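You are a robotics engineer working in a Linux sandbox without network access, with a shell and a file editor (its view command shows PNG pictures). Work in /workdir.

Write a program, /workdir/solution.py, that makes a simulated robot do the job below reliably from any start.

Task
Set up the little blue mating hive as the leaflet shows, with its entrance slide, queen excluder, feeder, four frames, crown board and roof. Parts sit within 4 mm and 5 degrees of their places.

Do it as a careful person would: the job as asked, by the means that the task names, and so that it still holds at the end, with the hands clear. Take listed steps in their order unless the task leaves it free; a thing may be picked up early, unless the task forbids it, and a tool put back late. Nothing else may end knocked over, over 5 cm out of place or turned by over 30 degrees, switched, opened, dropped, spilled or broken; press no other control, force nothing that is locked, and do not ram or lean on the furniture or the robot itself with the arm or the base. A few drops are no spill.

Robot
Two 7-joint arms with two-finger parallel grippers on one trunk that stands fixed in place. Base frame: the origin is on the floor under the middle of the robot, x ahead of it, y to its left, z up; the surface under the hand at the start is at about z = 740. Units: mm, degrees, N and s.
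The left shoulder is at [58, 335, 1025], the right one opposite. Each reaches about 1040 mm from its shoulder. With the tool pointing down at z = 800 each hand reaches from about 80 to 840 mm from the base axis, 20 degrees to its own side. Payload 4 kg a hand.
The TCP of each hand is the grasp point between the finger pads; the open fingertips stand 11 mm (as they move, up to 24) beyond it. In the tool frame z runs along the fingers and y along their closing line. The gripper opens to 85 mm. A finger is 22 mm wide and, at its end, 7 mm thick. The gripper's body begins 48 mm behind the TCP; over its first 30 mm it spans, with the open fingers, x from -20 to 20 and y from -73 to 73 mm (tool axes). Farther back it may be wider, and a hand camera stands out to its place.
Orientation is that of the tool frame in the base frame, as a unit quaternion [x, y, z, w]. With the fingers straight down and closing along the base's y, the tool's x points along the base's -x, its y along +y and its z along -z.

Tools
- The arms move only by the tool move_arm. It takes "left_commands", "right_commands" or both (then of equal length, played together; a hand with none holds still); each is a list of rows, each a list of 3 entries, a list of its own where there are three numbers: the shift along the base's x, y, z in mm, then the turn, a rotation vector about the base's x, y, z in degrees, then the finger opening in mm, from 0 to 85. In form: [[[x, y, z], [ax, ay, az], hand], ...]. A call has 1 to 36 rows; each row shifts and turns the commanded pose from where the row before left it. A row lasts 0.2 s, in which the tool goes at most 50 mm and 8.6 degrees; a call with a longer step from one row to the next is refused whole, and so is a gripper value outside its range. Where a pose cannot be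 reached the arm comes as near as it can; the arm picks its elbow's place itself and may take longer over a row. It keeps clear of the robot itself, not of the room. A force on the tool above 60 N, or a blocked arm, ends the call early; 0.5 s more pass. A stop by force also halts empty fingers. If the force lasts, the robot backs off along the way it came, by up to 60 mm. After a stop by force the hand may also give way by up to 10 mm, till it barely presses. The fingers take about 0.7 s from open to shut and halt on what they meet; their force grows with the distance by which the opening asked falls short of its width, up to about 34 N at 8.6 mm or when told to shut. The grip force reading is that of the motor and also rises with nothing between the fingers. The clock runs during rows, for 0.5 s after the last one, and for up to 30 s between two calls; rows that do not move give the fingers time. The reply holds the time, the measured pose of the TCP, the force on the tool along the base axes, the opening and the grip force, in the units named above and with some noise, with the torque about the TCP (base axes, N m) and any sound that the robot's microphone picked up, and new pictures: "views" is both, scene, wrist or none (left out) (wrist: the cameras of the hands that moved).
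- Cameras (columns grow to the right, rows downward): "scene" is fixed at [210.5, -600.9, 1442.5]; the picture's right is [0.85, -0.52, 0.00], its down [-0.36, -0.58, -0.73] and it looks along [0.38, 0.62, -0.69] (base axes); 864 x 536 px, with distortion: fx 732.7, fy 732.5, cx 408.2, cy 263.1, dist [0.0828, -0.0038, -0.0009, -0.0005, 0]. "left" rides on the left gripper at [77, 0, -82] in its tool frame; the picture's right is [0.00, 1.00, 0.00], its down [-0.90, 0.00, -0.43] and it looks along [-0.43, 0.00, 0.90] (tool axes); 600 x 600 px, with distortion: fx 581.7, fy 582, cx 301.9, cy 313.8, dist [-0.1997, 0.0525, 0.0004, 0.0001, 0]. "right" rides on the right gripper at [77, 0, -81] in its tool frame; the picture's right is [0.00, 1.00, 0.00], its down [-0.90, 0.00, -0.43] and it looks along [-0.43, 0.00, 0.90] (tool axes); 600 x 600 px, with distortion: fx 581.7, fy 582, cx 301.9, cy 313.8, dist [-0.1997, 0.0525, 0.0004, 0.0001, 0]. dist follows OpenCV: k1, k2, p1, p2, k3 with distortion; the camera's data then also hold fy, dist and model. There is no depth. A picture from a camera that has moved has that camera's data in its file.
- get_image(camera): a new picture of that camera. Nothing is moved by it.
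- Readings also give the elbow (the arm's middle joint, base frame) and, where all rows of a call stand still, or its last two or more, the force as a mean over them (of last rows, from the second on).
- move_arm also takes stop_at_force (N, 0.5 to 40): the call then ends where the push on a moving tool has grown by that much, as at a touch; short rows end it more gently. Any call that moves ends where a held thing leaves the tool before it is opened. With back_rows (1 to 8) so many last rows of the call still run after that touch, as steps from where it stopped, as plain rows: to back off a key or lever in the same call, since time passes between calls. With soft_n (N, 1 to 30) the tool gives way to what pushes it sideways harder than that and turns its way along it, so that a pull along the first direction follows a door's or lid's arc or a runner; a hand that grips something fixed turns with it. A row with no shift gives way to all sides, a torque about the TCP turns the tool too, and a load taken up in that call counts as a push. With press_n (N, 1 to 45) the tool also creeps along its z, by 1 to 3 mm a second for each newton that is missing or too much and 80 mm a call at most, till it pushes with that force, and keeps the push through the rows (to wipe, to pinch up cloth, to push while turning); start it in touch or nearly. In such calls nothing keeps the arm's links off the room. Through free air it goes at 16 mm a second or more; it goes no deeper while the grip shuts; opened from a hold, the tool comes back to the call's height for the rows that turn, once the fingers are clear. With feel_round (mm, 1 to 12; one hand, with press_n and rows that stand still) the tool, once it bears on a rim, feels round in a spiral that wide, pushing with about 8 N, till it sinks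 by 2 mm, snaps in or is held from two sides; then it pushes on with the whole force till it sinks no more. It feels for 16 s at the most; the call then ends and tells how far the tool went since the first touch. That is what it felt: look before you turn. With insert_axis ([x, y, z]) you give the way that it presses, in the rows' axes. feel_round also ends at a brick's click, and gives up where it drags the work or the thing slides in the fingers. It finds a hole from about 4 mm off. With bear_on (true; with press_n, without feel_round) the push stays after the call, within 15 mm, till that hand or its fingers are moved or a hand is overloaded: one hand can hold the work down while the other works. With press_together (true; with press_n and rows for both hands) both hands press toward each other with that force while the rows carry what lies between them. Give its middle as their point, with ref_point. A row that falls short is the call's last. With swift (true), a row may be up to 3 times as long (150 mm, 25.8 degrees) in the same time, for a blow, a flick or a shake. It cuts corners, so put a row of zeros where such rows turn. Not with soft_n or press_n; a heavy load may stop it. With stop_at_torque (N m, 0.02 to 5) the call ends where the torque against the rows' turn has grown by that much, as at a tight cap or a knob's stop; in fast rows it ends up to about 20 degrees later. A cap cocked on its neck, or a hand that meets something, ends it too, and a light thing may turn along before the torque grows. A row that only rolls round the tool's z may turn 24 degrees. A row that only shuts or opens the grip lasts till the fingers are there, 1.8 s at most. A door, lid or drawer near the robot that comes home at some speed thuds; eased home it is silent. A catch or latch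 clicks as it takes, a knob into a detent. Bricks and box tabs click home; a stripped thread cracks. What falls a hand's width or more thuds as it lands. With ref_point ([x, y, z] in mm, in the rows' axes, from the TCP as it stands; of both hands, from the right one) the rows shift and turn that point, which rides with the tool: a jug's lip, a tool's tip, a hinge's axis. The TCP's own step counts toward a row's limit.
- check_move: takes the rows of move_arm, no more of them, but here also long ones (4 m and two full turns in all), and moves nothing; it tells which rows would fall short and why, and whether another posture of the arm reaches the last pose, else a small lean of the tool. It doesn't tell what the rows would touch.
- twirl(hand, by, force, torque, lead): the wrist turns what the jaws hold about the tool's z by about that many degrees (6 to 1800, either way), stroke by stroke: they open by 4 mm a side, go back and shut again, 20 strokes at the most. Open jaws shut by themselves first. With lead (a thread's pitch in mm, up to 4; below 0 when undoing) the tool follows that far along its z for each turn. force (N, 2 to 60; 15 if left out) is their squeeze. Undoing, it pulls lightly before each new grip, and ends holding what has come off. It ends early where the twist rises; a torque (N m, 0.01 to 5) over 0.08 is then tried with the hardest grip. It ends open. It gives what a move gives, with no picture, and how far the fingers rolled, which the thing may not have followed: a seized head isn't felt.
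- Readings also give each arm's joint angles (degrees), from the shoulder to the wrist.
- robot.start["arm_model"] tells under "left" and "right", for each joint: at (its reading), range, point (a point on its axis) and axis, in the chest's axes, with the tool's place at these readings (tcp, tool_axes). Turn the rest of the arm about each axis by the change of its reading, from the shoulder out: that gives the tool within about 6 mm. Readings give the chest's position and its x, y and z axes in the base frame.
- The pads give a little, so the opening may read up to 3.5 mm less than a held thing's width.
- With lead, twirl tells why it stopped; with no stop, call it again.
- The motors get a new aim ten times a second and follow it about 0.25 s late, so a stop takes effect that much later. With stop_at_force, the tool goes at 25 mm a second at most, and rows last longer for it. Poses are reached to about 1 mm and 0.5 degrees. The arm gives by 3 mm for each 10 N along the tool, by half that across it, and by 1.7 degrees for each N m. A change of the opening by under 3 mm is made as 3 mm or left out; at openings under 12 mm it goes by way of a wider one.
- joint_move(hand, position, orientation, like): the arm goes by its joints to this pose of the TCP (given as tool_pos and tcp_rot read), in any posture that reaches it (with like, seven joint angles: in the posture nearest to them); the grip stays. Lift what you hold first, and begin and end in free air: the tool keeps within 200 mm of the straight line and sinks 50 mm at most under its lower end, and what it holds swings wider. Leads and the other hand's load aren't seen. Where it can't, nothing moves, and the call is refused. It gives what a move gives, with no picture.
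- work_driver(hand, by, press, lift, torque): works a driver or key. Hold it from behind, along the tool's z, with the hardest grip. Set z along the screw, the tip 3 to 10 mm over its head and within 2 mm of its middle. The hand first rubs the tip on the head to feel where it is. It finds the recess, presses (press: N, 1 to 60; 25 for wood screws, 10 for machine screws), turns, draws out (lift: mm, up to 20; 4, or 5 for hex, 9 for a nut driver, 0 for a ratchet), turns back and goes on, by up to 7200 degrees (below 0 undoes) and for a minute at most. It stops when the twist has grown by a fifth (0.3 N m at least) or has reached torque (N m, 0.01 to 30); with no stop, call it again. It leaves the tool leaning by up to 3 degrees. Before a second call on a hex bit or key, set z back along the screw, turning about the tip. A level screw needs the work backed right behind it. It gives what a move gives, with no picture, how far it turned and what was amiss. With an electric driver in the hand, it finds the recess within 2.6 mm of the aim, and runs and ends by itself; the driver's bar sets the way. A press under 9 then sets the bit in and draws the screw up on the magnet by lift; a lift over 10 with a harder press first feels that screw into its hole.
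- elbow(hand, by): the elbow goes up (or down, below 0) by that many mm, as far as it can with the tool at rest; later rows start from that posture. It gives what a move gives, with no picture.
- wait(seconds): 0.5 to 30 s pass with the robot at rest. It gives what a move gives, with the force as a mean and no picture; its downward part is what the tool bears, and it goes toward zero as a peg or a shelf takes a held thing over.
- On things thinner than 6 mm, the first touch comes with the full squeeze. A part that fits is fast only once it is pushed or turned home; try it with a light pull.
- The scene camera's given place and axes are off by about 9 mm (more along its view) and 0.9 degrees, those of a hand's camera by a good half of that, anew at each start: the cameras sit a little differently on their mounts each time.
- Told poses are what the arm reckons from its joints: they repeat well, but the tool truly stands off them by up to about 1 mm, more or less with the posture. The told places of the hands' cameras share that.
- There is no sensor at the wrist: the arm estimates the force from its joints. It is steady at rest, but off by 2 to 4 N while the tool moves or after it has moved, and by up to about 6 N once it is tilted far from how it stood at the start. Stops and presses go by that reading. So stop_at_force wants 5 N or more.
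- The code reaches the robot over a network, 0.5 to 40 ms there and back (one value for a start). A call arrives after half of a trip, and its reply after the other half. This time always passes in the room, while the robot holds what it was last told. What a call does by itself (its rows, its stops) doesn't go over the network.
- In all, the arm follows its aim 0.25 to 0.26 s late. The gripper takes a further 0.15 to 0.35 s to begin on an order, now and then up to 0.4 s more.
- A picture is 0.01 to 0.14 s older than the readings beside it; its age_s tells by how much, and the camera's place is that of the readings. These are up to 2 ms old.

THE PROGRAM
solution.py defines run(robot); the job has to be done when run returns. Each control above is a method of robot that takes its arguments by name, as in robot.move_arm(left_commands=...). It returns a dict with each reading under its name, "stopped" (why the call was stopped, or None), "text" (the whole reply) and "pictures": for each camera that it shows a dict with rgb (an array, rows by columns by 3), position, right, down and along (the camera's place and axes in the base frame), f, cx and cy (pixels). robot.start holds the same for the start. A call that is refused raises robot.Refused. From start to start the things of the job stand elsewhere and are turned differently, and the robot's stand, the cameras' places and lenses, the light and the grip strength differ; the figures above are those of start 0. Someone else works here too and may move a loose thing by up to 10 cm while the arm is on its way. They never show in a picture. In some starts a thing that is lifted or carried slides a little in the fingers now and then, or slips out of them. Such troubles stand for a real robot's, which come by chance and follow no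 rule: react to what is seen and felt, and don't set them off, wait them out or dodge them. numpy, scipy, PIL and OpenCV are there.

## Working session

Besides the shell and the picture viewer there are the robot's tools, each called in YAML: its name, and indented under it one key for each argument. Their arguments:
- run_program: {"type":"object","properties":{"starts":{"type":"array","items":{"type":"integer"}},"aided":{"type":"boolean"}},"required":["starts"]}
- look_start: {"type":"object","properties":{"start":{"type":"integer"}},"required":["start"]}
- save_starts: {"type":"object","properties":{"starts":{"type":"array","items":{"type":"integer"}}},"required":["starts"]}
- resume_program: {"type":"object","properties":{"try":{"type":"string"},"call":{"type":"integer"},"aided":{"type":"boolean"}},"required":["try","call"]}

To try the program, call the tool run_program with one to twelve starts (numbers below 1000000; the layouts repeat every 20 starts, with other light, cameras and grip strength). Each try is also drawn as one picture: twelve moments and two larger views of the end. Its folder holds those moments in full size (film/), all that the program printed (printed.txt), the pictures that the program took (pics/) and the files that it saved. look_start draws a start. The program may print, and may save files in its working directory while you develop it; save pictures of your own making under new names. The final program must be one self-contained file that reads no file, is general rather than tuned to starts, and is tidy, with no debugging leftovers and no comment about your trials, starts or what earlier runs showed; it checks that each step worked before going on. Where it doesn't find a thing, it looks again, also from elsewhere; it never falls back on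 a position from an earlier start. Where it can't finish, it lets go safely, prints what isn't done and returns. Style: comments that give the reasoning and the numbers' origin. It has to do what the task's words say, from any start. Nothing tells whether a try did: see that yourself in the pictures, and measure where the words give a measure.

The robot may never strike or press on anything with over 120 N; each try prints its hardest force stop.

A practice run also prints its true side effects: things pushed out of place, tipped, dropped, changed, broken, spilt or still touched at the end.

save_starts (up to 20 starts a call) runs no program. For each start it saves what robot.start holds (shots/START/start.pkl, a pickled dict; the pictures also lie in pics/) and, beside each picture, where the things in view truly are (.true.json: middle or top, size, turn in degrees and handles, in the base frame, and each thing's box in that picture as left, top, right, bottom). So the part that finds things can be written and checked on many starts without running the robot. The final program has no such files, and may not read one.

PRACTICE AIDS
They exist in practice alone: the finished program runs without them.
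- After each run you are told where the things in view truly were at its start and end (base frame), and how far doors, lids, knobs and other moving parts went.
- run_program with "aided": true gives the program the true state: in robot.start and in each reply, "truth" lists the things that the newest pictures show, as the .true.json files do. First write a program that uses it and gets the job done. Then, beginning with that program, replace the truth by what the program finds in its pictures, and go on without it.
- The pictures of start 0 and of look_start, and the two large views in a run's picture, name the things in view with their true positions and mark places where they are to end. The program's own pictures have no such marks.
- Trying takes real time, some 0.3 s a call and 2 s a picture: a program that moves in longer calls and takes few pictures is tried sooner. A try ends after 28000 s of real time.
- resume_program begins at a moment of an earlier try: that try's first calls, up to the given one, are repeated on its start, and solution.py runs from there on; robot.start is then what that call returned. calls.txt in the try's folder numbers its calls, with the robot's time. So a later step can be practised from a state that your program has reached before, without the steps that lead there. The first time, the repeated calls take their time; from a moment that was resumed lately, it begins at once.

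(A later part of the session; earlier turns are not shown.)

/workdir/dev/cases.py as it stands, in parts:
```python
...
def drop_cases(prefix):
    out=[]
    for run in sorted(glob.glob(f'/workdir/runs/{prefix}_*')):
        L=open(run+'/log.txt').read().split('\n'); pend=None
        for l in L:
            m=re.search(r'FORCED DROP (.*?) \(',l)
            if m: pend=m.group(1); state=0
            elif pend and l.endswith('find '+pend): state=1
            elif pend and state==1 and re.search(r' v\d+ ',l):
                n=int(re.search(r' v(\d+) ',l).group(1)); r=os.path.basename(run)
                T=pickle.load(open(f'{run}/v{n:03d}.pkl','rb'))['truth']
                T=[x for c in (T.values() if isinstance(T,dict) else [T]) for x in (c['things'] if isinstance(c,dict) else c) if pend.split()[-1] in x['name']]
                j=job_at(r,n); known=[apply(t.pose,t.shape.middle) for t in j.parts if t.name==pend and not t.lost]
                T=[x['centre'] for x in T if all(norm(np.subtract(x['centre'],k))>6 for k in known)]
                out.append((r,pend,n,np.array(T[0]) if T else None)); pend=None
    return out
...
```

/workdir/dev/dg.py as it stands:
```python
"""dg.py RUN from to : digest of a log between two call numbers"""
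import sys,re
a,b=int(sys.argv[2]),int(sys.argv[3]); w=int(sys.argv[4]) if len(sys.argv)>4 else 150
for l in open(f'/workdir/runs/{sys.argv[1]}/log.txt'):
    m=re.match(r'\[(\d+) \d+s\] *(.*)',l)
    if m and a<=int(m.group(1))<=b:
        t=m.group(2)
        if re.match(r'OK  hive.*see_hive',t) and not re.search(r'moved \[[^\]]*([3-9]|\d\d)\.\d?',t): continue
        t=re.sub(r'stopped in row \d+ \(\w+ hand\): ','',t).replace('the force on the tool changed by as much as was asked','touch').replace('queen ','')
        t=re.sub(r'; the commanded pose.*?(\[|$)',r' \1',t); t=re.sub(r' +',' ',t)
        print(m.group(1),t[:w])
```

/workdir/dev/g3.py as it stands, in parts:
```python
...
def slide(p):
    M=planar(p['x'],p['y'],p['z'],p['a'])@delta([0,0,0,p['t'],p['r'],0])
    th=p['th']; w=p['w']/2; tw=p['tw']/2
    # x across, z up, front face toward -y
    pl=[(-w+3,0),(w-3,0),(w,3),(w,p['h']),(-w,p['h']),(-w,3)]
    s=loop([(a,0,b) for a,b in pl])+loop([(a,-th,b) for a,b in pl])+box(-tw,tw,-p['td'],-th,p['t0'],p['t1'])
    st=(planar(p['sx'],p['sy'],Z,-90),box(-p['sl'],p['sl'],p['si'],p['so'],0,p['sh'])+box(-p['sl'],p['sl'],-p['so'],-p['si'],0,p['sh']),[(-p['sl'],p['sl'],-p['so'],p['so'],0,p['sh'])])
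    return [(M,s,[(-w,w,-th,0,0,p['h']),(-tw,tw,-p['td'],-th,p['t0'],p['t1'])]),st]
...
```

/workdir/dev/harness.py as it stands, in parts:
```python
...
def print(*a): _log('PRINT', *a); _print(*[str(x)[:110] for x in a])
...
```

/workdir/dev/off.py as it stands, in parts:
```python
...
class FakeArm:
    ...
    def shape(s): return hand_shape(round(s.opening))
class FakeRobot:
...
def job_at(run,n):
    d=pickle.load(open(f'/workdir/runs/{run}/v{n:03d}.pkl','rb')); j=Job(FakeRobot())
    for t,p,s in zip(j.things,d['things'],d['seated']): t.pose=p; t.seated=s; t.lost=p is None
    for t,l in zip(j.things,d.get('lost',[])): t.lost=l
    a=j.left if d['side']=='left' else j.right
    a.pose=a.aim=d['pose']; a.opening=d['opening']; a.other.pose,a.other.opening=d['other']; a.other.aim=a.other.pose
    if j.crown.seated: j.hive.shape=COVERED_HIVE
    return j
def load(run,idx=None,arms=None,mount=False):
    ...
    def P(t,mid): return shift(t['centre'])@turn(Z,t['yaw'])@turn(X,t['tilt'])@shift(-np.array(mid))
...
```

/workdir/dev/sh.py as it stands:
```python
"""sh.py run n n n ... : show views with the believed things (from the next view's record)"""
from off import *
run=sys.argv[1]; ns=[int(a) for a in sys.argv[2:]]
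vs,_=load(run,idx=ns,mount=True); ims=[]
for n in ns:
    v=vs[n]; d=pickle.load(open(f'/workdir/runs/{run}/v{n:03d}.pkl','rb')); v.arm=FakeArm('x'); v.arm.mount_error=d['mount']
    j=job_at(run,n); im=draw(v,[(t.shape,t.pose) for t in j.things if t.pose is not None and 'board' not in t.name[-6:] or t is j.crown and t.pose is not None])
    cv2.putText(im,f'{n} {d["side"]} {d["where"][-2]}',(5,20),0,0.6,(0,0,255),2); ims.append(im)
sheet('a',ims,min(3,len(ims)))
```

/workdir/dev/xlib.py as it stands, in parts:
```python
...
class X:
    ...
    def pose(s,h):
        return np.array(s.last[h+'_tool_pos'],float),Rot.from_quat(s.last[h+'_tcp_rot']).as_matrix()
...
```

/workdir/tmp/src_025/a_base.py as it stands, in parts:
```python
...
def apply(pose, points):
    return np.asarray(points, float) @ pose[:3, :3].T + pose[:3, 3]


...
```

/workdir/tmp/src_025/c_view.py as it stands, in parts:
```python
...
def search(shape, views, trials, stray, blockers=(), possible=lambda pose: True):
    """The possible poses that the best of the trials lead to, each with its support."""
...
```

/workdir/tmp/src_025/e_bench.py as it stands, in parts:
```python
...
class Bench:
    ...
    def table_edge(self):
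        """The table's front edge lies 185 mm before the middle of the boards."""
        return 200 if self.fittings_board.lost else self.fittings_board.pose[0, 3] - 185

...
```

```bash
cd /workdir/dev && python3 sh.py 026_start7 24 25 26 27 34 41; grep -E "^(9[4-9]|10[0-4]) " -A1 ../runs/026_start7/moves.txt | cut -c1-170; python3 - <<'E'
from off import *
j=job_at('026_start7',27); print(j.slide.pose.round(2)*100)
E
```

```text
94 t275.7 left [459.9  26.5 951.9] J[49, 28, 0, 91, 23, 59, 90] dJ0 F[-2.6 -0.3 -1.8] open 0.0 jaw 0 ['go', 'travel', 'g']  
95 t276.8 left [459.7  25.8 891.6] J[50, 33, 1, 96, 25, 50, 85] dJ1 F[-0.6 -1.  -0.4] open 0.0 jaw 0 ['go', 'travel', '_move']  
      err [-0.1 -0.7 -0.2] 0.2deg
96 t278.2 left [459.4  26.7 823.5] J[51, 39, 3, 100, 29, 40, 79] dJ3 F[-0.9  0.6 -1.5] open 0.0 jaw 0 ['go', 'travel', '_move']  
98 t280.8 left [460.7  28.  819.5] J[51, 39, 3, 100, 29, 40, 79] dJ3 F[-1.5  0.6  0.2] open 0.0 jaw 0 ['push', 'feel_to', '_move']  
99 t282.5 left [469.8  32.1 793.2] J[50, 42, 4, 101, 30, 36, 78] dJ4 F[-0.2 -1.2  0.7] open 0.0 jaw 0 ['push', 'feel_to', '_move']  
100 t283.9 left [474.4  35.3 776.3] J[49, 44, 4, 100, 30, 34, 78] dJ4 F[-2.2 -0.6 -0.4] open 0.0 jaw 0 ['push', 'feel_to', '_move']  
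101 t284.6 left [470.8  33.2 776.2] J[50, 44, 4, 101, 30, 34, 77] dJ4 F[-0.4  1.1 -0.1] open 0.0 jaw 0 ['push', 'feel_to', '_move']  
102 t285.8 left [460.4  26.6 776.8] J[52, 44, 5, 101, 29, 34, 77] dJ5 F[ 1.5  0.5 -2. ] open 0.0 jaw 0 ['push', 'feel_to', '_move']  
      err [-0.3 -0.6  0.5] 0.1deg
103 t287.1 left [445.2  18.7 776.1] J[54, 44, 5, 102, 30, 34, 75] dJ6 F[ 0.6 -0.5 -1.1] open 0.0 jaw 0 ['push', 'feel_to', '_move']  
104 t288.6 left [430.3  10.4 823.4] J[55, 38, 3, 102, 28, 41, 76] dJ3 F[ 0.6 -0.8 -1.8] open 0.0 jaw 0 ['loosen', 'push', '_move']  
105 t295.2 left [ 501.    97.4 1057.3] J[52, 30, 44, 71, -20, 86, -63] dJ44 F[-1.1 -0.3 -1.9] open 84.8 jaw 85.0 ['go', 'travel', '_move']  
[[  -96.     1.    26. 46234.]
 [  -26.     1.   -96.  7291.]
 [   -1.  -100.    -1. 74116.]
 [    0.     0.     0.   100.]]
```

View /workdir/tmp/a.png

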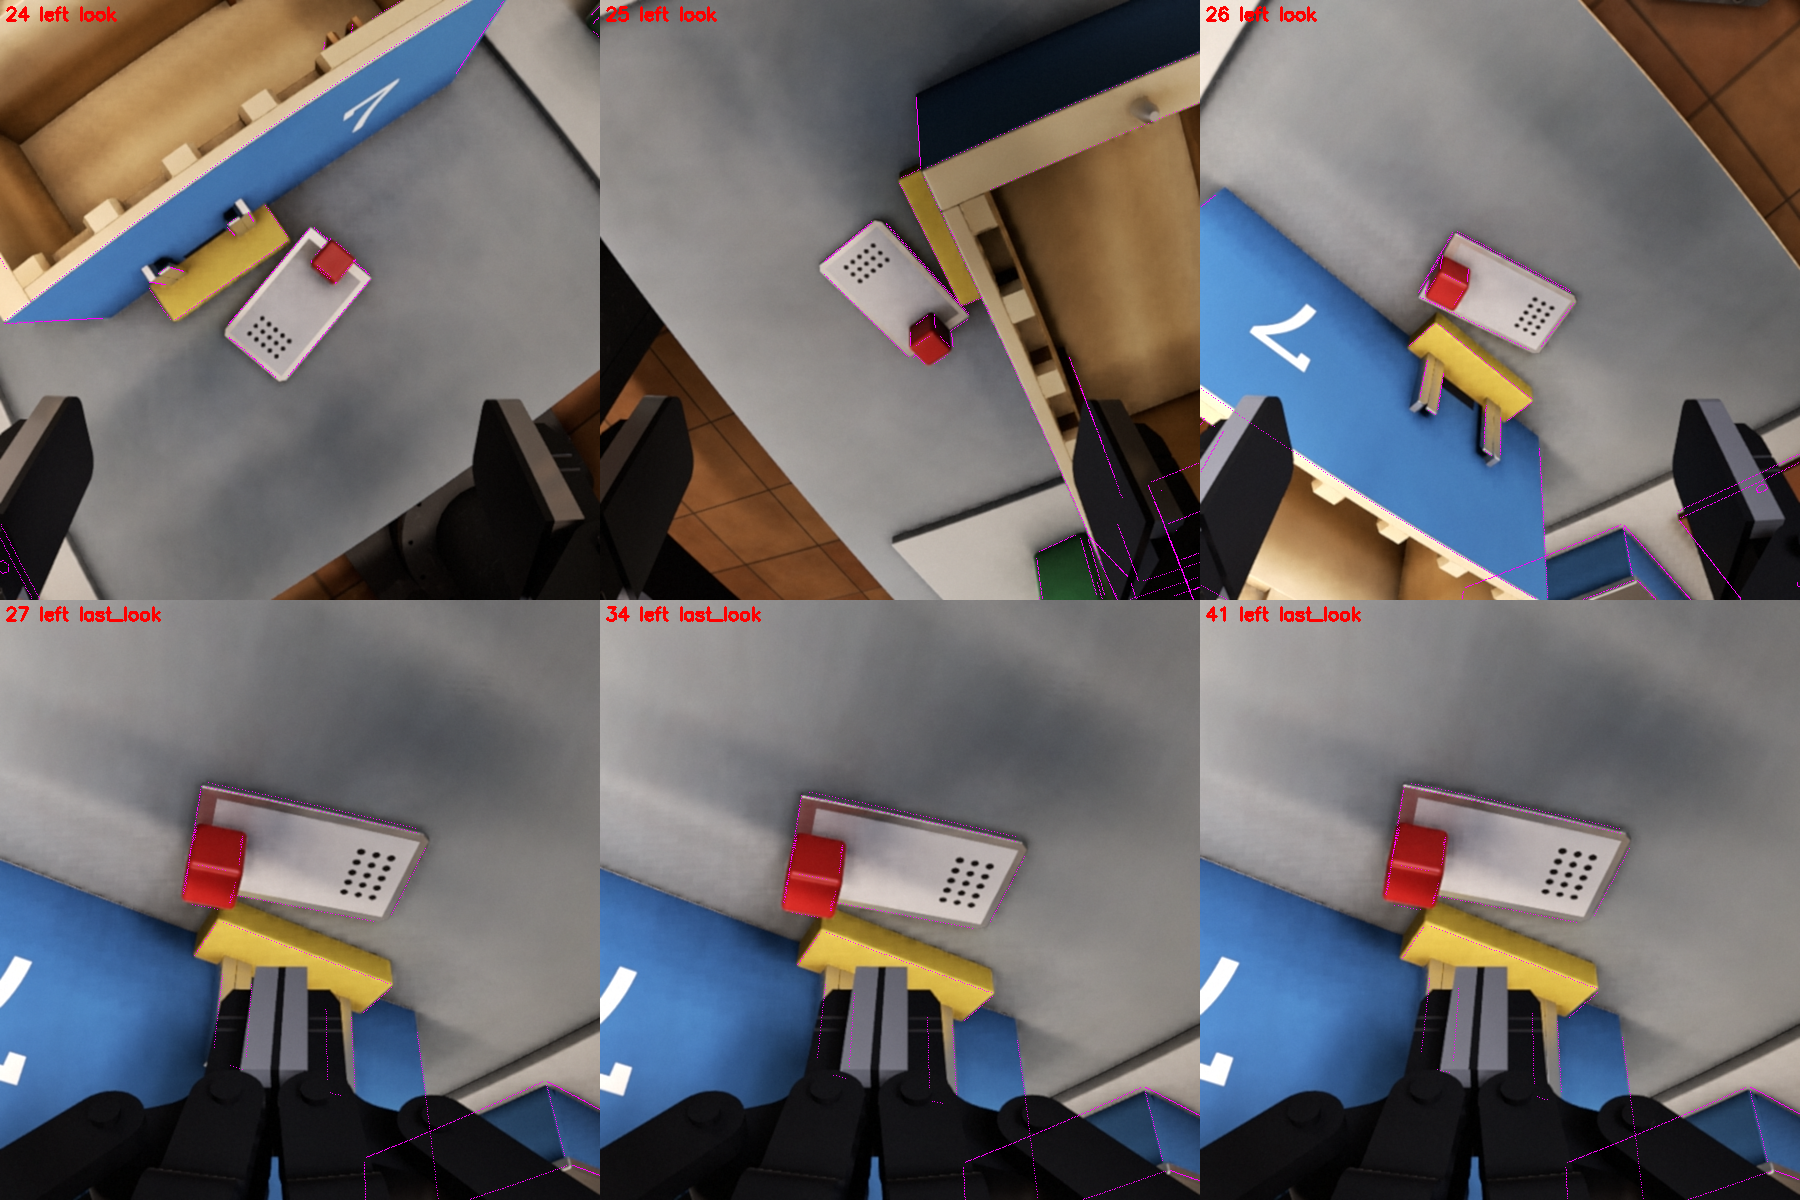

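```bash
cd /workdir/dev && cat > t63.py <<'E'
from off import *
import re
for pre in sys.argv[1:]:
  for run in sorted(glob.glob(f'/workdir/runs/{pre}_*')):
    L=open(run+'/log.txt').read().split('\n'); pend=None
    for l in L:
        m=re.search(r'FORCED DROP (.*?) \(([-\d.]+) ([-\d.]+) ([-\d.]+).*hive \(([-\d.]+) ([-\d.]+)',l)
        if m: pend=m.group(1); state=0; P=np.array(m.groups()[1:],float)
        elif pend and l.endswith('find '+pend): state=1
        elif pend and state==1 and re.search(r' v\d+ ',l):
            n=int(re.search(r' v(\d+) ',l).group(1)); r=os.path.basename(run); TT=[]
            j=job_at(r,n); known=[apply(t.pose,t.shape.middle) for t in j.parts if t.name==pend and not t.lost]
            for k in range(n-2,n+20):
                if not os.path.exists(f'{run}/v{k:03d}.pkl'): break
                T=pickle.load(open(f'{run}/v{k:03d}.pkl','rb'))['truth']
                T=[x for c in (T.values() if isinstance(T,dict) else [T]) for x in (c['things'] if isinstance(c,dict) else c) if pend.split()[-1] in x['name']]
                TT=[x for x in T if all(norm(np.subtract(x['centre'],k))>6 for k in known)]
                if TT: break
            C=np.array(TT[0]['centre']) if TT else np.zeros(3)
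            print(f'{pend:15} {r:12} from {P[:3]-(0,0,740)} rel hive {P[:2]-P[3:]} edge {P[0]-j.table_edge():.0f} -> moved {C[:2]-P[:2]} z {C[2]-740:.0f}', TT and TT[0]['tilt']); pend=None
E
python3 t63.py 021 026 | sort
```

```text
crown board     026_start1   from [515.6 204.5 133.6] rel hive [-25.   94.8] edge 146 -> moved [-7.6  1.5] z 128 10
crown board     026_start9   from [468.6 206.  127.6] rel hive [-119.1  253.6] edge 107 -> moved [ 4.4 -5. ] z 19 0
entrance slide  026_start2   from [ 425.4 -299.   149.8] rel hive [ -99.5 -275.4] edge 125 -> moved [ 45.6 -54. ] z 12 70
entrance slide  026_start4   from [ 476.2 -191.7  131.5] rel hive [-107.  -191.8] edge 119 -> moved [-80.2  81.7] z 4 70
entrance slide  026_start5   from [ 444.3 -144.8  171.4] rel hive [ -71.  -138.3] edge 183 -> moved [28.7 -6.2] z 8 63
entrance slide  026_start7   from [451.6 -19.6 166.3] rel hive [-126.1  -33.4] edge 99 -> moved [19.4 58.6] z 11 90
entrance slide  026_start8   from [ 510.7 -100.2  131.8] rel hive [ -69.4 -181.4] edge 115 -> moved [-317.7   31.2] z -691 69
entrance slide  026_start9   from [ 474.5 -523.7  127. ] rel hive [-113.6 -475.6] edge 113 -> moved [-53.5 -11.3] z 15 90
feeder          021_start2   from [ 418.9 -254.5  123.8] rel hive [ -49.6 -254.8] edge 118 -> moved [-40.9  14.5] z 56 0
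feeder          021_start6   from [481.6 -85.   61.5] rel hive [  0.6 -71.1] edge 171 -> moved [-0.6  0. ] z 60 0
frame           021_start1   from [524.4 148.8 126.1] rel hive [-16.2  41.8] edge 155 -> moved [22.6  3.2] z 121 36
frame           021_start13  from [ 282.3 -242.6  181.2] rel hive [-233.  -320.9] edge -63 -> moved [-282.3  -62.4] z -733 89
frame           021_start13  from [ 426.6 -224.   110. ] rel hive [ -89.8 -303.2] edge 81 -> moved [-14.6  56. ] z 15 89
frame           021_start17  from [ 478.5 -212.8  121.6] rel hive [  27.7 -298.6] edge 250 -> moved [-581.5 -645.2] z -733 89
frame           021_start17  from [447.5  85.1 127.4] rel hive [-2.7 -0.5] edge 219 -> moved [ 3.5 13.9] z 66 0
frame           021_start19  from [ 671.  -212.1  117.6] rel hive [  86.6 -321.8] edge 249 -> moved [51.   0.1] z 48 87
frame           021_start2   from [ 529.4 -164.7  126.9] rel hive [  61.5 -165.7] edge 228 -> moved [-41.4   9.7] z 44 81
frame           021_start3   from [503.6 -49.9 127.6] rel hive [ 30.4 -65.8] edge 200 -> moved [-185.6  -63.1] z -733 89
frame           021_start5   from [ 532.4 -104.8  221.6] rel hive [  32.1 -110.2] edge 273 -> moved [-72.4 -35.2] z 35 131
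frame           021_start5   from [489.1 -63.3 127.2] rel hive [-11.2 -68.7] edge 230 -> moved [133.9   4.3] z 44 180
frame           021_start6   from [ 511.2 -139.3  127. ] rel hive [  30.  -126.3] edge 201 -> moved [-55.2  10.3] z 44 81
frame           026_start12  from [600.7 -19.8 126.8] rel hive [  -6.4 -121.7] edge 249 -> moved [-537.7  338.8] z -733 89
frame           026_start12  from [607.5 144.7  77.5] rel hive [-0.1 44.2] edge 256 -> moved [1.5 1.3] z 66 0
frame           026_start13  from [571.4  16.1 125.9] rel hive [  0.4 -52.7] edge 225 -> moved [  47.6 -160.1] z 33 81
frame           026_start4   from [586.4 -72.4 126.7] rel hive [  3.  -73.1] edge 229 -> moved [-116.4   -7.6] z 44 180
frame           026_start5   from [514.8   9.4  95.9] rel hive [ 0.  14.5] edge 253 -> moved [ 0.2 -0.4] z 66 0
queen excluder  021_start13  from [ 532.4 -177.7  129.1] rel hive [  14.9 -253.9] edge 187 -> moved [-17.4   2.7] z 56 9
queen excluder  021_start15  from [ 479.4 -199.5  128. ] rel hive [   7.9 -241.3] edge 214 -> moved [-124.4  -24.5] z 9 90
queen excluder  021_start16  from [ 469.1 -204.9  128.1] rel hive [  -1. -222.] edge 210 -> moved [8.9 4.9] z 49 33
queen excluder  021_start18  from [ 524.1 -341.2  127.3] rel hive [  43.9 -337.7] edge 212 -> moved [-128.1   54.2] z 9 90
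queen excluder  021_start3   from [472.7 -62.1 126.7] rel hive [  0.5 -76.1] edge 169 -> moved [ 2.3 16.1] z 59 16
queen excluder  021_start5   from [ 481.6 -164.4  127.5] rel hive [ -18.9 -169. ] edge 222 -> moved [16.4 11.4] z 7 90
queen excluder  021_start6   from [ 529.1 -347.4  128.1] rel hive [  48.2 -333.3] edge 218 -> moved [-130.1   41.4] z 9 90
queen excluder  021_start8   from [ 584.  -179.8  129.2] rel hive [  18.5 -260.2] edge 188 -> moved [195.  110.8] z 11 90
queen excluder  026_start13  from [573.9 -20.4 125. ] rel hive [  0.7 -86.1] edge 228 -> moved [-4.9 10.4] z 132 51
queen excluder  026_start16  from [ 487.1 -107.4  126.4] rel hive [   3.4 -125.4] edge 229 -> moved [-199.1   54.4] z 1 90
queen excluder  026_start2   from [ 530.1 -196.8  126.3] rel hive [   6.1 -172.5] edge 229 -> moved [-125.1  105.8] z 1 90
queen excluder  026_start4   from [582.5 -49.8 126. ] rel hive [ -0.8 -50.1] edge 225 -> moved [-144.5  -60.2] z 43 90
roof            021_start18  from [574.6 268.   72.6] rel hive [ 47.4 258.6] edge 263 -> moved [-1.6 -2. ] z 41 0
```

```bash
cd /workdir && python3 dev/dg.py 026_start12 268 362 140 | grep -Ev '^[0-9]+ no .*spot$' | cut -c1-140 | head -40; echo; python3 dev/dg.py 026_start4 174 380 140 | grep -Ev '^[0-9]+ no .*spot$' | cut -c1-150| head -48
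```

```text
270 FORCED DROP frame (607.5 144.7 817.5 y-89.9 l0.3) hive (607.6 100.5 740.0 y-89.9 l0.0)
271 PRINT Trying again: the frame has slipped out
272 find frame
281 no frame (609.2 147.1 819.6 y-90.1 l1.4) 0.53/0.84 moved [-2.5 1.7 2. ] [ 0. 1.8 -0.2] v58 find
281 OK frame (568.3 99.1 765.0 y7.1 l93.3) 0.84/0.93 moved [ 45. -39.3 -52.9] [-71.7 -71.7 -67.8] v58 spot
287 OK frame (569.9 102.6 756.2 y107.5 l89.9) 0.68/0.86 moved [-8.6 -3.5 2.1] [-0.1 3.3 0.1] v61 confirm
287 check_seat frame SEATED=False [] 90.4cpu
287 choose_grip None 0.5cpu
287 choose_push None 3.3cpu
287 choose_grip None 0.3cpu
287 choose_push None 15.2cpu
287 PRINT Trying again: no grip was found for the frame
287 find frame
293 OK frame (568.7 101.9 760.8 y81.3 l90.7) 0.82/0.91 moved [ 4.6 0.7 -1.2] [-0. -0.7 -4. ] v64 find
300 OK frame (569.6 102.6 757.8 y96.8 l89.3) 0.69/0.88 moved [-2.9 -1. 0.9] [-0.2 1.3 -1. ] v67 confirm
300 check_seat frame SEATED=False [] 11.0cpu
300 choose_grip None 0.4cpu
300 choose_push None 3.9cpu
300 choose_grip None 0.2cpu
300 choose_push None 18.3cpu
300 PRINT Trying again: no grip was found for the frame
300 find frame
306 OK frame (568.8 102.0 760.2 y90.2 l90.0) 0.83/0.91 moved [ 2.3 0.8 -0.7] [ 0.2 -0.6 0.4] v70 find
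312 OK frame (570.5 102.7 758.3 y92.6 l89.7) 0.77/0.88 moved [-1.9 -0.9 1.6] [-0. 0.3 -1. ] v73 confirm
312 check_seat frame SEATED=False [] 10.8cpu
318 OK frame (601.1 176.9 760.7 y-90.0 l0.6) 0.78/0.79 moved [ 2.3 -6.4 -1. ] [-0.2 -1.7 0.1] v76 check_seat
324 OK frame (569.5 101.6 755.7 y-68.0 l90.3) 0.75/0.92 moved [-2.6 0.9 -1. ] [ 0.2 -0.6 6.7] v79 take_stock
324 OK roof (611.8 377.1 747.6 y88.4 l0.3) 0.96/0.98 moved [ 0.3 -0.1 0.1] [ 0.1 -0.1 -0.1] v79 take_stock
324 find frame
330 OK frame (601.1 177.5 761.5 y-90.0 l0.1) 0.93/0.81 moved [-0.6 -0.1 0.8] [ 0.2 0.7 -0. ] v82 find
336 OK frame (602.3 178.0 761.8 y-90.1 l0.5) 0.92/0.86 moved [-0.4 1.2 0.2] [-0. 0.3 -0. ] v85 confirm
336 check_seat frame SEATED=True [(array([-1. , -5.2, 0.8]), array([-0.1, 0.5, -0.1]))] 12.5cpu
336 choose_grip None 0.5cpu
336 choose_push None 3.7cpu
336 choose_grip None 0.2cpu
336 choose_push None 16.9cpu
336 PRINT Trying again: no grip was found for the frame
336 find frame
342 OK frame (569.0 107.4 760.8 y-96.4 l89.5) 0.73/0.89 moved [ 5. -5.9 -0.5] [-0. 0.8 4.1] v88 find
342 OK frame (609.7 151.1 761.9 y89.9 l3.3) 0.88/0.80 moved [ -3.1 -43.7 40.7] [-68.4 70.2 -70.6] v88 spot

174 FORCED DROP excluder (582.5 -49.8 866.0 y-90.7 l0.4) hive (583.3 0.3 740.0 y-90.7 l0.0)
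175 PRINT Trying again: the right arm was stopped: the held thing left the tool (forced)
180 OK excluder (621.1 -38.8 838.1 y-88.5 l37.2) 0.79/0.72 moved [ -1.3 37.5 -28.8] [37. 1.1 1.8] v43 inhand
188 OK excluder (581.3 -39.1 858.4 y90.8 l1.4) 0.77/0.79 moved [ 1.3 2.6 -5.5] [ 1.5 -0.8 1.5] v45 inhand
193 OK excluder (597.3 -41.5 872.4 y87.2 l0.9) 0.80/0.69 moved [ -2. -15. 8.] [-0.9 -0.1 -1.9] v47 inhand
193 PRINT Trying again: the right arm cannot reach the seat of the excluder
194 meeting (414.2 96.0 796.9 y165.4 l18.4) grip[22] w3 at [ 0. 2.2 90.9] z[0.0, 0.34, -0.94] 0.2cpu
201 OK excluder (407.7 87.6 796.9 y169.5 l19.7) 0.95/0.65 moved [ 4.3 10.4 -1.6] [ 2.8 -1. 3.7] v49 inhand
209 shut_on excluder opening 3.0 F[ 0.3 -1.6 0.1] 0.0cpu
209 let_go excluder over seat 44.9 F [ 0.5 -0.8 -1.1]
219 OK excluder (577.3 -38.8 875.0 y-91.8 l2.3) 0.77/0.84 moved [ 1. -6.3 9.3] [-1.9 -0.3 -1.2] v51 inhand
224 OK excluder (590.6 -41.0 865.2 y-91.0 l0.4) 0.80/0.85 moved [0.3 8.4 1.3] [-0.5 -0.1 -0.5] v53 inhand
229 OK excluder (581.9 -41.5 864.1 y-90.4 l0.2) 0.82/0.83 moved [ 0.3 -0.1 -0.2] [0.1 0. 0.2] v55 inhand
237 STOP left touch [ 0.7 -0.7 2.4] ['set_in', 'feel_to', '_move']
237 PRINT The excluder did not go home: touch 
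242 OK excluder (584.1 -39.8 859.8 y-90.5 l0.2) 0.74/0.82 moved [-0.4 2.1 -6.7] [-0.1 -0.1 0.3] v57 inhand
247 OK excluder (582.7 -40.0 863.7 y-90.3 l0.3) 0.76/0.86 moved [ 0.2 -0.2 -0. ] [ 0. -0.2 0.1] v59 inhand
253 STOP left touch [ 0.5 -0.4 2.8] ['set_in', 'feel_to', '_move']
253 PRINT The excluder did not go home: touch 
257 OK excluder (579.4 -40.6 864.5 y-90.8 l1.6) 0.75/0.85 moved [-0.2 -2.1 -0.7] [-1.7 0.2 -0.1] v61 inhand
265 STOP left touch [ 0.8 -0.9 1.7] ['set_in', 'feel_to', '_move']
265 PRINT The excluder did not go home: touch 
269 OK excluder (579.9 -41.1 867.1 y-90.8 l1.6) 0.73/0.85 moved [-0.1 -1.9 1.1] [-1.6 0. -0.1] v63 inhand
277 STOP left touch [-0.3 -0.7 1.1] ['set_in', 'feel_to', '_move']
277 PRINT The excluder did not go home: touch 
278 PRINT Trying again: the excluder would not go in
283 STOP left touch [ 1.4 -1.9 2.4] ['put_down', 'feel_to', '_move']
283 let_go excluder over seat -6.6 F [ 1.4 -1.9 2.4]
293 OK feeder (492.3 -227.8 748.4 y-3.0 l0.4) 0.95/0.73 moved [ 0.2 -0.2 -0.1] [-0.1 -0.1 -0.2] v66 take_stock
293 find excluder
299 no excluder (441.9 -106.7 728.2 y-59.5 l1.2) 0.83/0.41 moved [ -3. 1.5 -17.2] [-0. 1.6 1.5] v69 find
299 OK excluder (479.6 -85.8 781.8 y120.5 l90.0) 0.92/0.51 moved [-2.7 44.6 36.4] [ 3.6 -127.1 127.1] v69 spot
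305 OK excluder (479.8 -85.7 782.4 y120.5 l90.0) 0.93/0.59 moved [-0. -0.6 -0.3] [ 0. -0. -0.] v72 confirm
305 check_seat excluder SEATED=False [] 42.0cpu
305 meeting (406.8 41.5 816.8 y165.4 l42.7) grip[14] w3 at [ 0. 0. 90.6] z[0.0, 0.0, -1.0] 0.2cpu
305 choose_grip excluder right grip[82] w3 at [ 0. 48.6 48.5] z[0.0, -1.0, 0.0] lean 1 0.6cpu
307 OK excluder (395.7 -135.1 783.1 y120.5 l90.3) 0.90/0.87 moved [ 0.1 0.7 -0.5] [ 0.3 -0. 0. ] v73 last_look
315 shut_on excluder opening 2.7 F[ 1. -0.2 0.1] 0.0cpu
316 meeting (406.8 41.5 816.8 y165.4 l42.7) grip[14] w3 at [ 0. 0. 90.6] z[0.0, 0.0, -1.0] 0.2cpu
321 OK excluder (406.8 40.1 817.4 y165.6 l42.7) 0.92/0.61 moved [-0.9 2.1 -0.1] [0.4 0.5 0.1] v75 inhand
329 shut_on excluder opening 2.7 F[ 0.9 -1.3 -0.4] 0.0cpu
329 let_go excluder over seat 65.4 F [ 3. -0.1 -2.3]
335 swing_to right True 0.0cpu
341 OK excluder (580.8 -41.3 865.4 y-90.5 l0.4) 0.95/0.96 moved [-0.5 -1.6 -0.3] [-0.2 0. -0. ] v77 inhand
350 let_go excluder over seat 0.1 F [ 1.1 -1.5 1.8]
355 OK excluder (580.9 -40.9 752.6 y-90.6 l0.1) 0.95/0.84 moved [ 0.5 -1.4 0.5] [-0.2 0.1 -0.2] v79 check_seat
355 check_seat excluder SEATED=True [(array([ 0.4, -1.2, 0.6]), array([-0.1, -0. , 0.2]))] 0.1cpu
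355 choose_grip feeder right grip[34] w10 at [ 0. 0. 93.2] z[0.0, 0.0, -1.0] lean 0 0.1cpu
```

```bash
cd /workdir && python3 dev/dg.py 026_start2 163 340 140 | grep -Ev '^[0-9]+ no .*spot$' | cut -c1-150 | grep -v take_stock | head -50; python3 dev/dg.py 026_start16 132 175 140 | grep -Ev '^[0-9]+ no .*spot$' | cut -c1-150 | grep -v take_stock; grep -E "^(15[0-9]|16[0-9]|17[0-9]) " runs/026_start16/moves.txt | cut -c1-160
```

```text
163 FORCED DROP excluder (530.1 -196.8 866.3 y-89.1 l2.3) hive (524.0 -24.3 740.0 y-89.6 l0.0)
164 TEXT heard: thud, thud
164 PRINT Trying again: the right arm was stopped: the held thing left the tool (forced)
169 swing_to right True 0.0cpu
173 find excluder
179 no excluder (539.7 -188.2 856.2 y-90.3 l2.9) 0.57/0.04 moved [ 11.9 10.9 -10. ] [ 2.5 2.7 -1.2] v45 find
179 OK excluder (452.6 -96.7 741.7 y104.8 l89.9) 0.98/0.87 moved [ -80.5 -70.1 -128.3] [ 77.4 66.6 -74.8] v45 find
186 OK excluder (452.5 -97.7 741.8 y84.4 l90.0) 0.94/0.91 moved [-0.1 1. -0. ] [-0. 0.1 0.1] v48 confirm
186 check_seat excluder SEATED=False [] 43.2cpu
186 meeting (432.0 -310.7 850.3 y-93.7 l37.7) grip[15] w3 at [ 0. 0. 90.6] z[0.0, 0.0, -1.0] 0.3cpu
186 choose_grip excluder left grip[136] w86 at [-12.2 0. 48. ] z[1.0, 0.0, 0.0] lean 0 0.6cpu
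191 OK excluder (453.4 -96.8 741.8 y0.1 l90.3) 0.94/0.98 moved [-0. -1. -0.8] [-0.5 0.3 0.1] v49 last_look
201 SHORT left [ 3.6 -0.4 11.7] [32.4, 54.9, -32.3, 84.7, 34.7, 49.4, 111.2] (array([ 50.9, 51.1, 0. , 85.3, 0.4, 43.4, 136.4]), np.float64(31.3
203 SHORT left [ -4. -0.5 -16. ] [32.1, 51.8, -34.1, 83.1, 32.6, 54.9, 112.2] (array([ 50.3, 44.9, 0. , 83.7, -0.1, 50.5, 136.8]), np.float64(38
203 PRINT Trying again: the grip on the excluder failed: the fingers hold 47.3 mm
203 find excluder
211 OK excluder (454.3 -132.4 742.7 y2.9 l90.2) 0.98/0.87 moved [-0.8 35.1 -5.5] [-3.3 -0.2 0. ] v52 find
217 OK excluder (454.6 -132.5 742.0 y0.7 l90.0) 0.96/0.93 moved [ 0.7 0.1 -0.4] [-0. -0.2 0. ] v55 confirm
217 check_seat excluder SEATED=False [] 5.3cpu
217 choose_grip None 0.1cpu
217 choose_push right [ 405.7 -128.9 768.9] -> [ 391.5 -114.8 768.9] 0.1cpu
221 OK excluder (454.8 -132.3 742.0 y-28.1 l90.2) 0.94/0.81 moved [-0. -0.2 -0.1] [-0. 0.1 0.1] v56 last_look
224 STOP right touch [1.5 0.5 1.9] ['push', 'feel_to', '_move']
226 find excluder
233 OK excluder (441.6 -119.0 742.7 y16.7 l90.2) 0.98/0.90 moved [-0.8 0.8 -1.1] [-0.2 0. -0.1] v59 find
239 OK excluder (441.6 -119.3 741.8 y110.8 l90.0) 0.91/0.93 moved [ 0.9 0.3 -0. ] [ 0.1 -0.2 0.1] v62 confirm
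239 meeting (432.0 -310.7 850.3 y-93.7 l37.7) grip[15] w3 at [ 0. 0. 90.6] z[0.0, 0.0, -1.0] 0.2cpu
239 choose_grip excluder left grip[136] w86 at [-12.2 0. 48. ] z[1.0, 0.0, 0.0] lean 0 0.5cpu
244 OK excluder (442.5 -118.5 741.5 y-3.8 l90.3) 0.94/0.92 moved [ 0.4 -0.8 -0.8] [-0.5 0.3 0. ] v63 last_look
254 SHORT left [3.4 1.9 9.7] [34.6, 56.3, -33.4, 82.1, 35.7, 50.7, 104.8] (array([ 53.4, 52.2, 0. , 82.3, 0.2, 44.8, 129.9]), np.float64(32.7760
255 SHORT left [1. 2.2 4.8] [34.2, 55.8, -33.7, 82.3, 35.3, 51.0, 104.9] (array([ 52.6, 50.9, 0. , 83.2, -0.8, 44.4, 131.2]), np.float64(32.3596
256 SHORT left [ -4.5 -3.2 -16. ] [34.9, 53.5, -35.0, 79.9, 33.7, 56.9, 106.0] (array([ 52.3, 45.7, 0. , 81.9, -0.8, 50.8, 131.1]), np.float64(3
256 PRINT Trying again: the grip on the excluder failed: the fingers hold 50.9 mm
256 find excluder
265 no excluder (441.6 -137.9 744.6 y-87.9 l90.0) 0.59/0.56 moved [-3.1 19.3 -0.3] [-5.5 0. 7. ] v66 find
265 OK excluder (442.2 -154.4 744.9 y-92.3 l89.8) 0.98/0.85 moved [-3.4 35.9 -1.9] [-5.4 -0.4 2.5] v66 find
271 OK excluder (442.6 -154.7 742.3 y-89.7 l90.0) 0.96/0.94 moved [ 2.6 0.1 -0.4] [ 0. 0.2 -2.1] v69 confirm
271 check_seat excluder SEATED=False [] 31.5cpu
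271 choose_grip None 0.1cpu
271 choose_push right [ 393.5 -156.3 769. ] -> [ 393.5 -126.3 769. ] 0.3cpu
276 OK excluder (442.3 -154.0 742.4 y-71.2 l90.1) 0.90/0.78 moved [-0.1 -0.6 0.2] [ 0. 0.1 -0. ] v70 last_look
279 STOP right touch [3.2 0.1 3.3] ['push', 'feel_to', '_move']
281 find excluder
287 OK excluder (442.4 -126.4 742.5 y101.6 l90.0) 0.98/0.91 moved [-0.1 2.3 -0. ] [ 0. -0.1 -0.5] v73 find
293 swing_to right True 0.0cpu
295 OK excluder (442.5 -126.7 742.0 y75.1 l90.0) 0.96/0.93 moved [ 0.5 0.3 -0.1] [0. 0. 0.] v76 confirm
295 choose_grip None 0.1cpu
295 choose_push None 0.1cpu
295 choose_grip None 0.1cpu
295 choose_push right [ 393.4 -128.2 768.9] -> [393.4 -68.2 768.9] 0.1cpu
132 FORCED DROP excluder (487.1 -107.4 866.4 y-87.9 l1.5) hive (483.7 18.0 740.0 y-89.6 l0.0)
133 PRINT Trying again: the right arm was stopped: the held thing left the tool (forced)
138 swing_to right True 0.0cpu
142 find excluder
148 no excluder (495.7 -88.9 854.3 y-89.5 l3.2) 0.49/0.00 moved [ 1.1 10.1 -12.3] [ 1.5 -2.7 -1.5] v35 find
148 OK excluder (335.5 -59.5 741.2 y-98.6 l90.0) 0.98/0.86 moved [ -34.8 -146.2 -129. ] [ 77.1 65.6 -75.7] v35 find
155 OK excluder (335.3 -59.1 741.4 y45.9 l90.2) 0.93/0.97 moved [-0.3 -0.4 0.2] [ 0.1 0.2 -0.8] v38 confirm
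155 check_seat excluder SEATED=False [] 38.4cpu
155 meeting (325.9 -9.5 885.8 y2.4 l56.8) grip[14] w3 at [ 0. 0. 90.6] z[0.0, 0.0, -1.0] 0.3cpu
155 choose_grip excluder left grip[136] w86 at [-12.2 0. 48. ] z[1.0, 0.0, 0.0] lean 0 0.8cpu
160 OK excluder (336.3 -59.5 741.4 y-6.4 l90.5) 0.92/0.98 moved [ 0. 0.3 -1.1] [-0.1 0.3 0.2] v39 last_look
170 shut_on excluder opening 86.1 F[-1.2 1.7 6. ] 0.0cpu
171 meeting (325.9 -9.5 885.8 y2.4 l56.8) grip[14] w3 at [ 0. 0. 90.6] z[0.0, 0.0, -1.0] 0.2cpu
172 STOP left the held thing left the tool [ 0.3 -0.2 -1.1] ['go', 'travel', '_move']
172 PRINT Trying again: the left arm was stopped: the held thing left the tool 
150 t378.1 right [287.8 -51.3 934.4] J[30, 8, -22, 125, 6, 34, -5] dJ22 F[ 0.9  1.3 -1.2] open 85.0 jaw 85.0 ['go', 'travel', '_move']  
152 t381.8 right [229.1 -21.3 923.4] J[33, 20, -42, 113, 23, 55, 64] dJ42 F[ 2.2 -1.1 -2.1] open 85.0 jaw 85.0 ['go', 'travel', '_move']  
154 t388.3 right [ 331.1 -104.8  923.8] J[36, 15, 1, 114, -7, 51, -80] dJ1 F[ 0.4 -0.8 -2.1] open 85.0 jaw 85.0 ['go', 'travel', '_move']  
156 t393.6 right [ 398.8 -470.7 1049.7] J[-6, 9, 19, 97, -3, 75, 26] dJ19 F[ 0.4 -1.2 -2. ] open 85.0 jaw 85.0 ['rest', 'travel', '_move']  
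157 t402.0 left [289.3 -40.6 892.2] J[44, 29, -21, 101, 13, 53, 113] dJ21 F[0.5 0.5 0.3] open 85.0 jaw 85 ['go', 'travel', '_move']  
158 t402.8 left [285.8 -54.8 887.9] J[45, 31, -22, 100, 14, 53, 115] dJ22 F[-0.7 -1.1  1.3] open 85.0 jaw 85 ['go', 'travel', '_move']  
159 t404.3 left [287.5 -53.1 803.5] J[47, 39, -19, 105, 19, 40, 111] dJ19 F[-0.6  0.6  0.9] open 85.0 jaw 85 ['go', 'travel', '_move']  
161 t405.3 left [288.2 -52.6 802.7] J[46, 39, -19, 105, 19, 39, 111] dJ19 F[-0.8  1.   1.7] open 85.0 jaw 85 ['shut_on', 'settle', '_move']  
162 t406.1 left [289.  -53.8 803.8] J[47, 39, -19, 104, 19, 40, 111] dJ19 F[-0.9 -2.4 -0.4] open 85.0 jaw 85 ['shut_on', 'settle', '_move']  
163 t406.8 left [288.1 -52.8 802.6] J[47, 39, -19, 105, 19, 40, 111] dJ19 F[-0.6 -2.3  0.1] open 85.0 jaw 85 ['shut_on', 'settle', '_move']  
164 t407.8 left [288.  -53.1 785.8] J[47, 41, -18, 106, 20, 36, 110] dJ20 F[-0.7  0.4  0.4] open 85.0 jaw 85 ['g', 'shut_on', '_move']  
165 t408.6 left [288.7 -52.6 782.3] J[46, 41, -18, 107, 20, 35, 110] dJ21 F[-1.1  0.2  1. ] open 85.0 jaw 85 ['wedge_on', 'feel_to', '_move']  
166 t410.2 left [288.9 -49.2 765.7] J[45, 42, -18, 110, 21, 28, 110] dJ26 F[-0.9 -0.9  0.4] open 85.0 jaw 85 ['wedge_on', 'feel_to', '_move']  
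167 t411.3 left [289.  -49.6 761.1] J[45, 42, -18, 110, 22, 27, 110] dJ27 F[-2.4 -1.4  1.3] open 85.0 jaw 85 ['wedge_on', 'feel_to', '_move']  
168 t412.7 left [288.7 -49.5 754.8] J[45, 43, -17, 110, 22, 26, 110] dJ27 F[ 0.2 -0.5  1.7] open 85.0 jaw 85 ['wedge_on', 'feel_to', '_move']  
169 t417.2 left [288.5 -56.5 751.3] J[50, 44, -15, 106, 21, 32, 110] dJ20 F[-0.4  0.2  3.3] open 86.1 jaw 85 ['shut_on', 'wedge_on', '_move']  
170 t418.4 left [287.5 -55.9 751.7] J[49, 44, -15, 106, 20, 32, 110] dJ20 F[-1.2  1.7  6. ] open 86.1 jaw 0 ['shut_on', 'grip', '_move']  
171 t419.8 left [288.4 -55.6 780.5] J[48, 41, -17, 105, 20, 36, 111] dJ19 F[ 0.3  0.2 -1.1] open 86.1 jaw 0 ['fetch', 'take', '_move']  
172 t421.6 left [288.3 -55.3 829.2] J[46, 36, -20, 103, 18, 43, 113] dJ20 F[ 0.3 -0.2 -1.1] open 17.1 jaw 0 ['go', 'travel', '_move'] stopped in row 3 (left han
```

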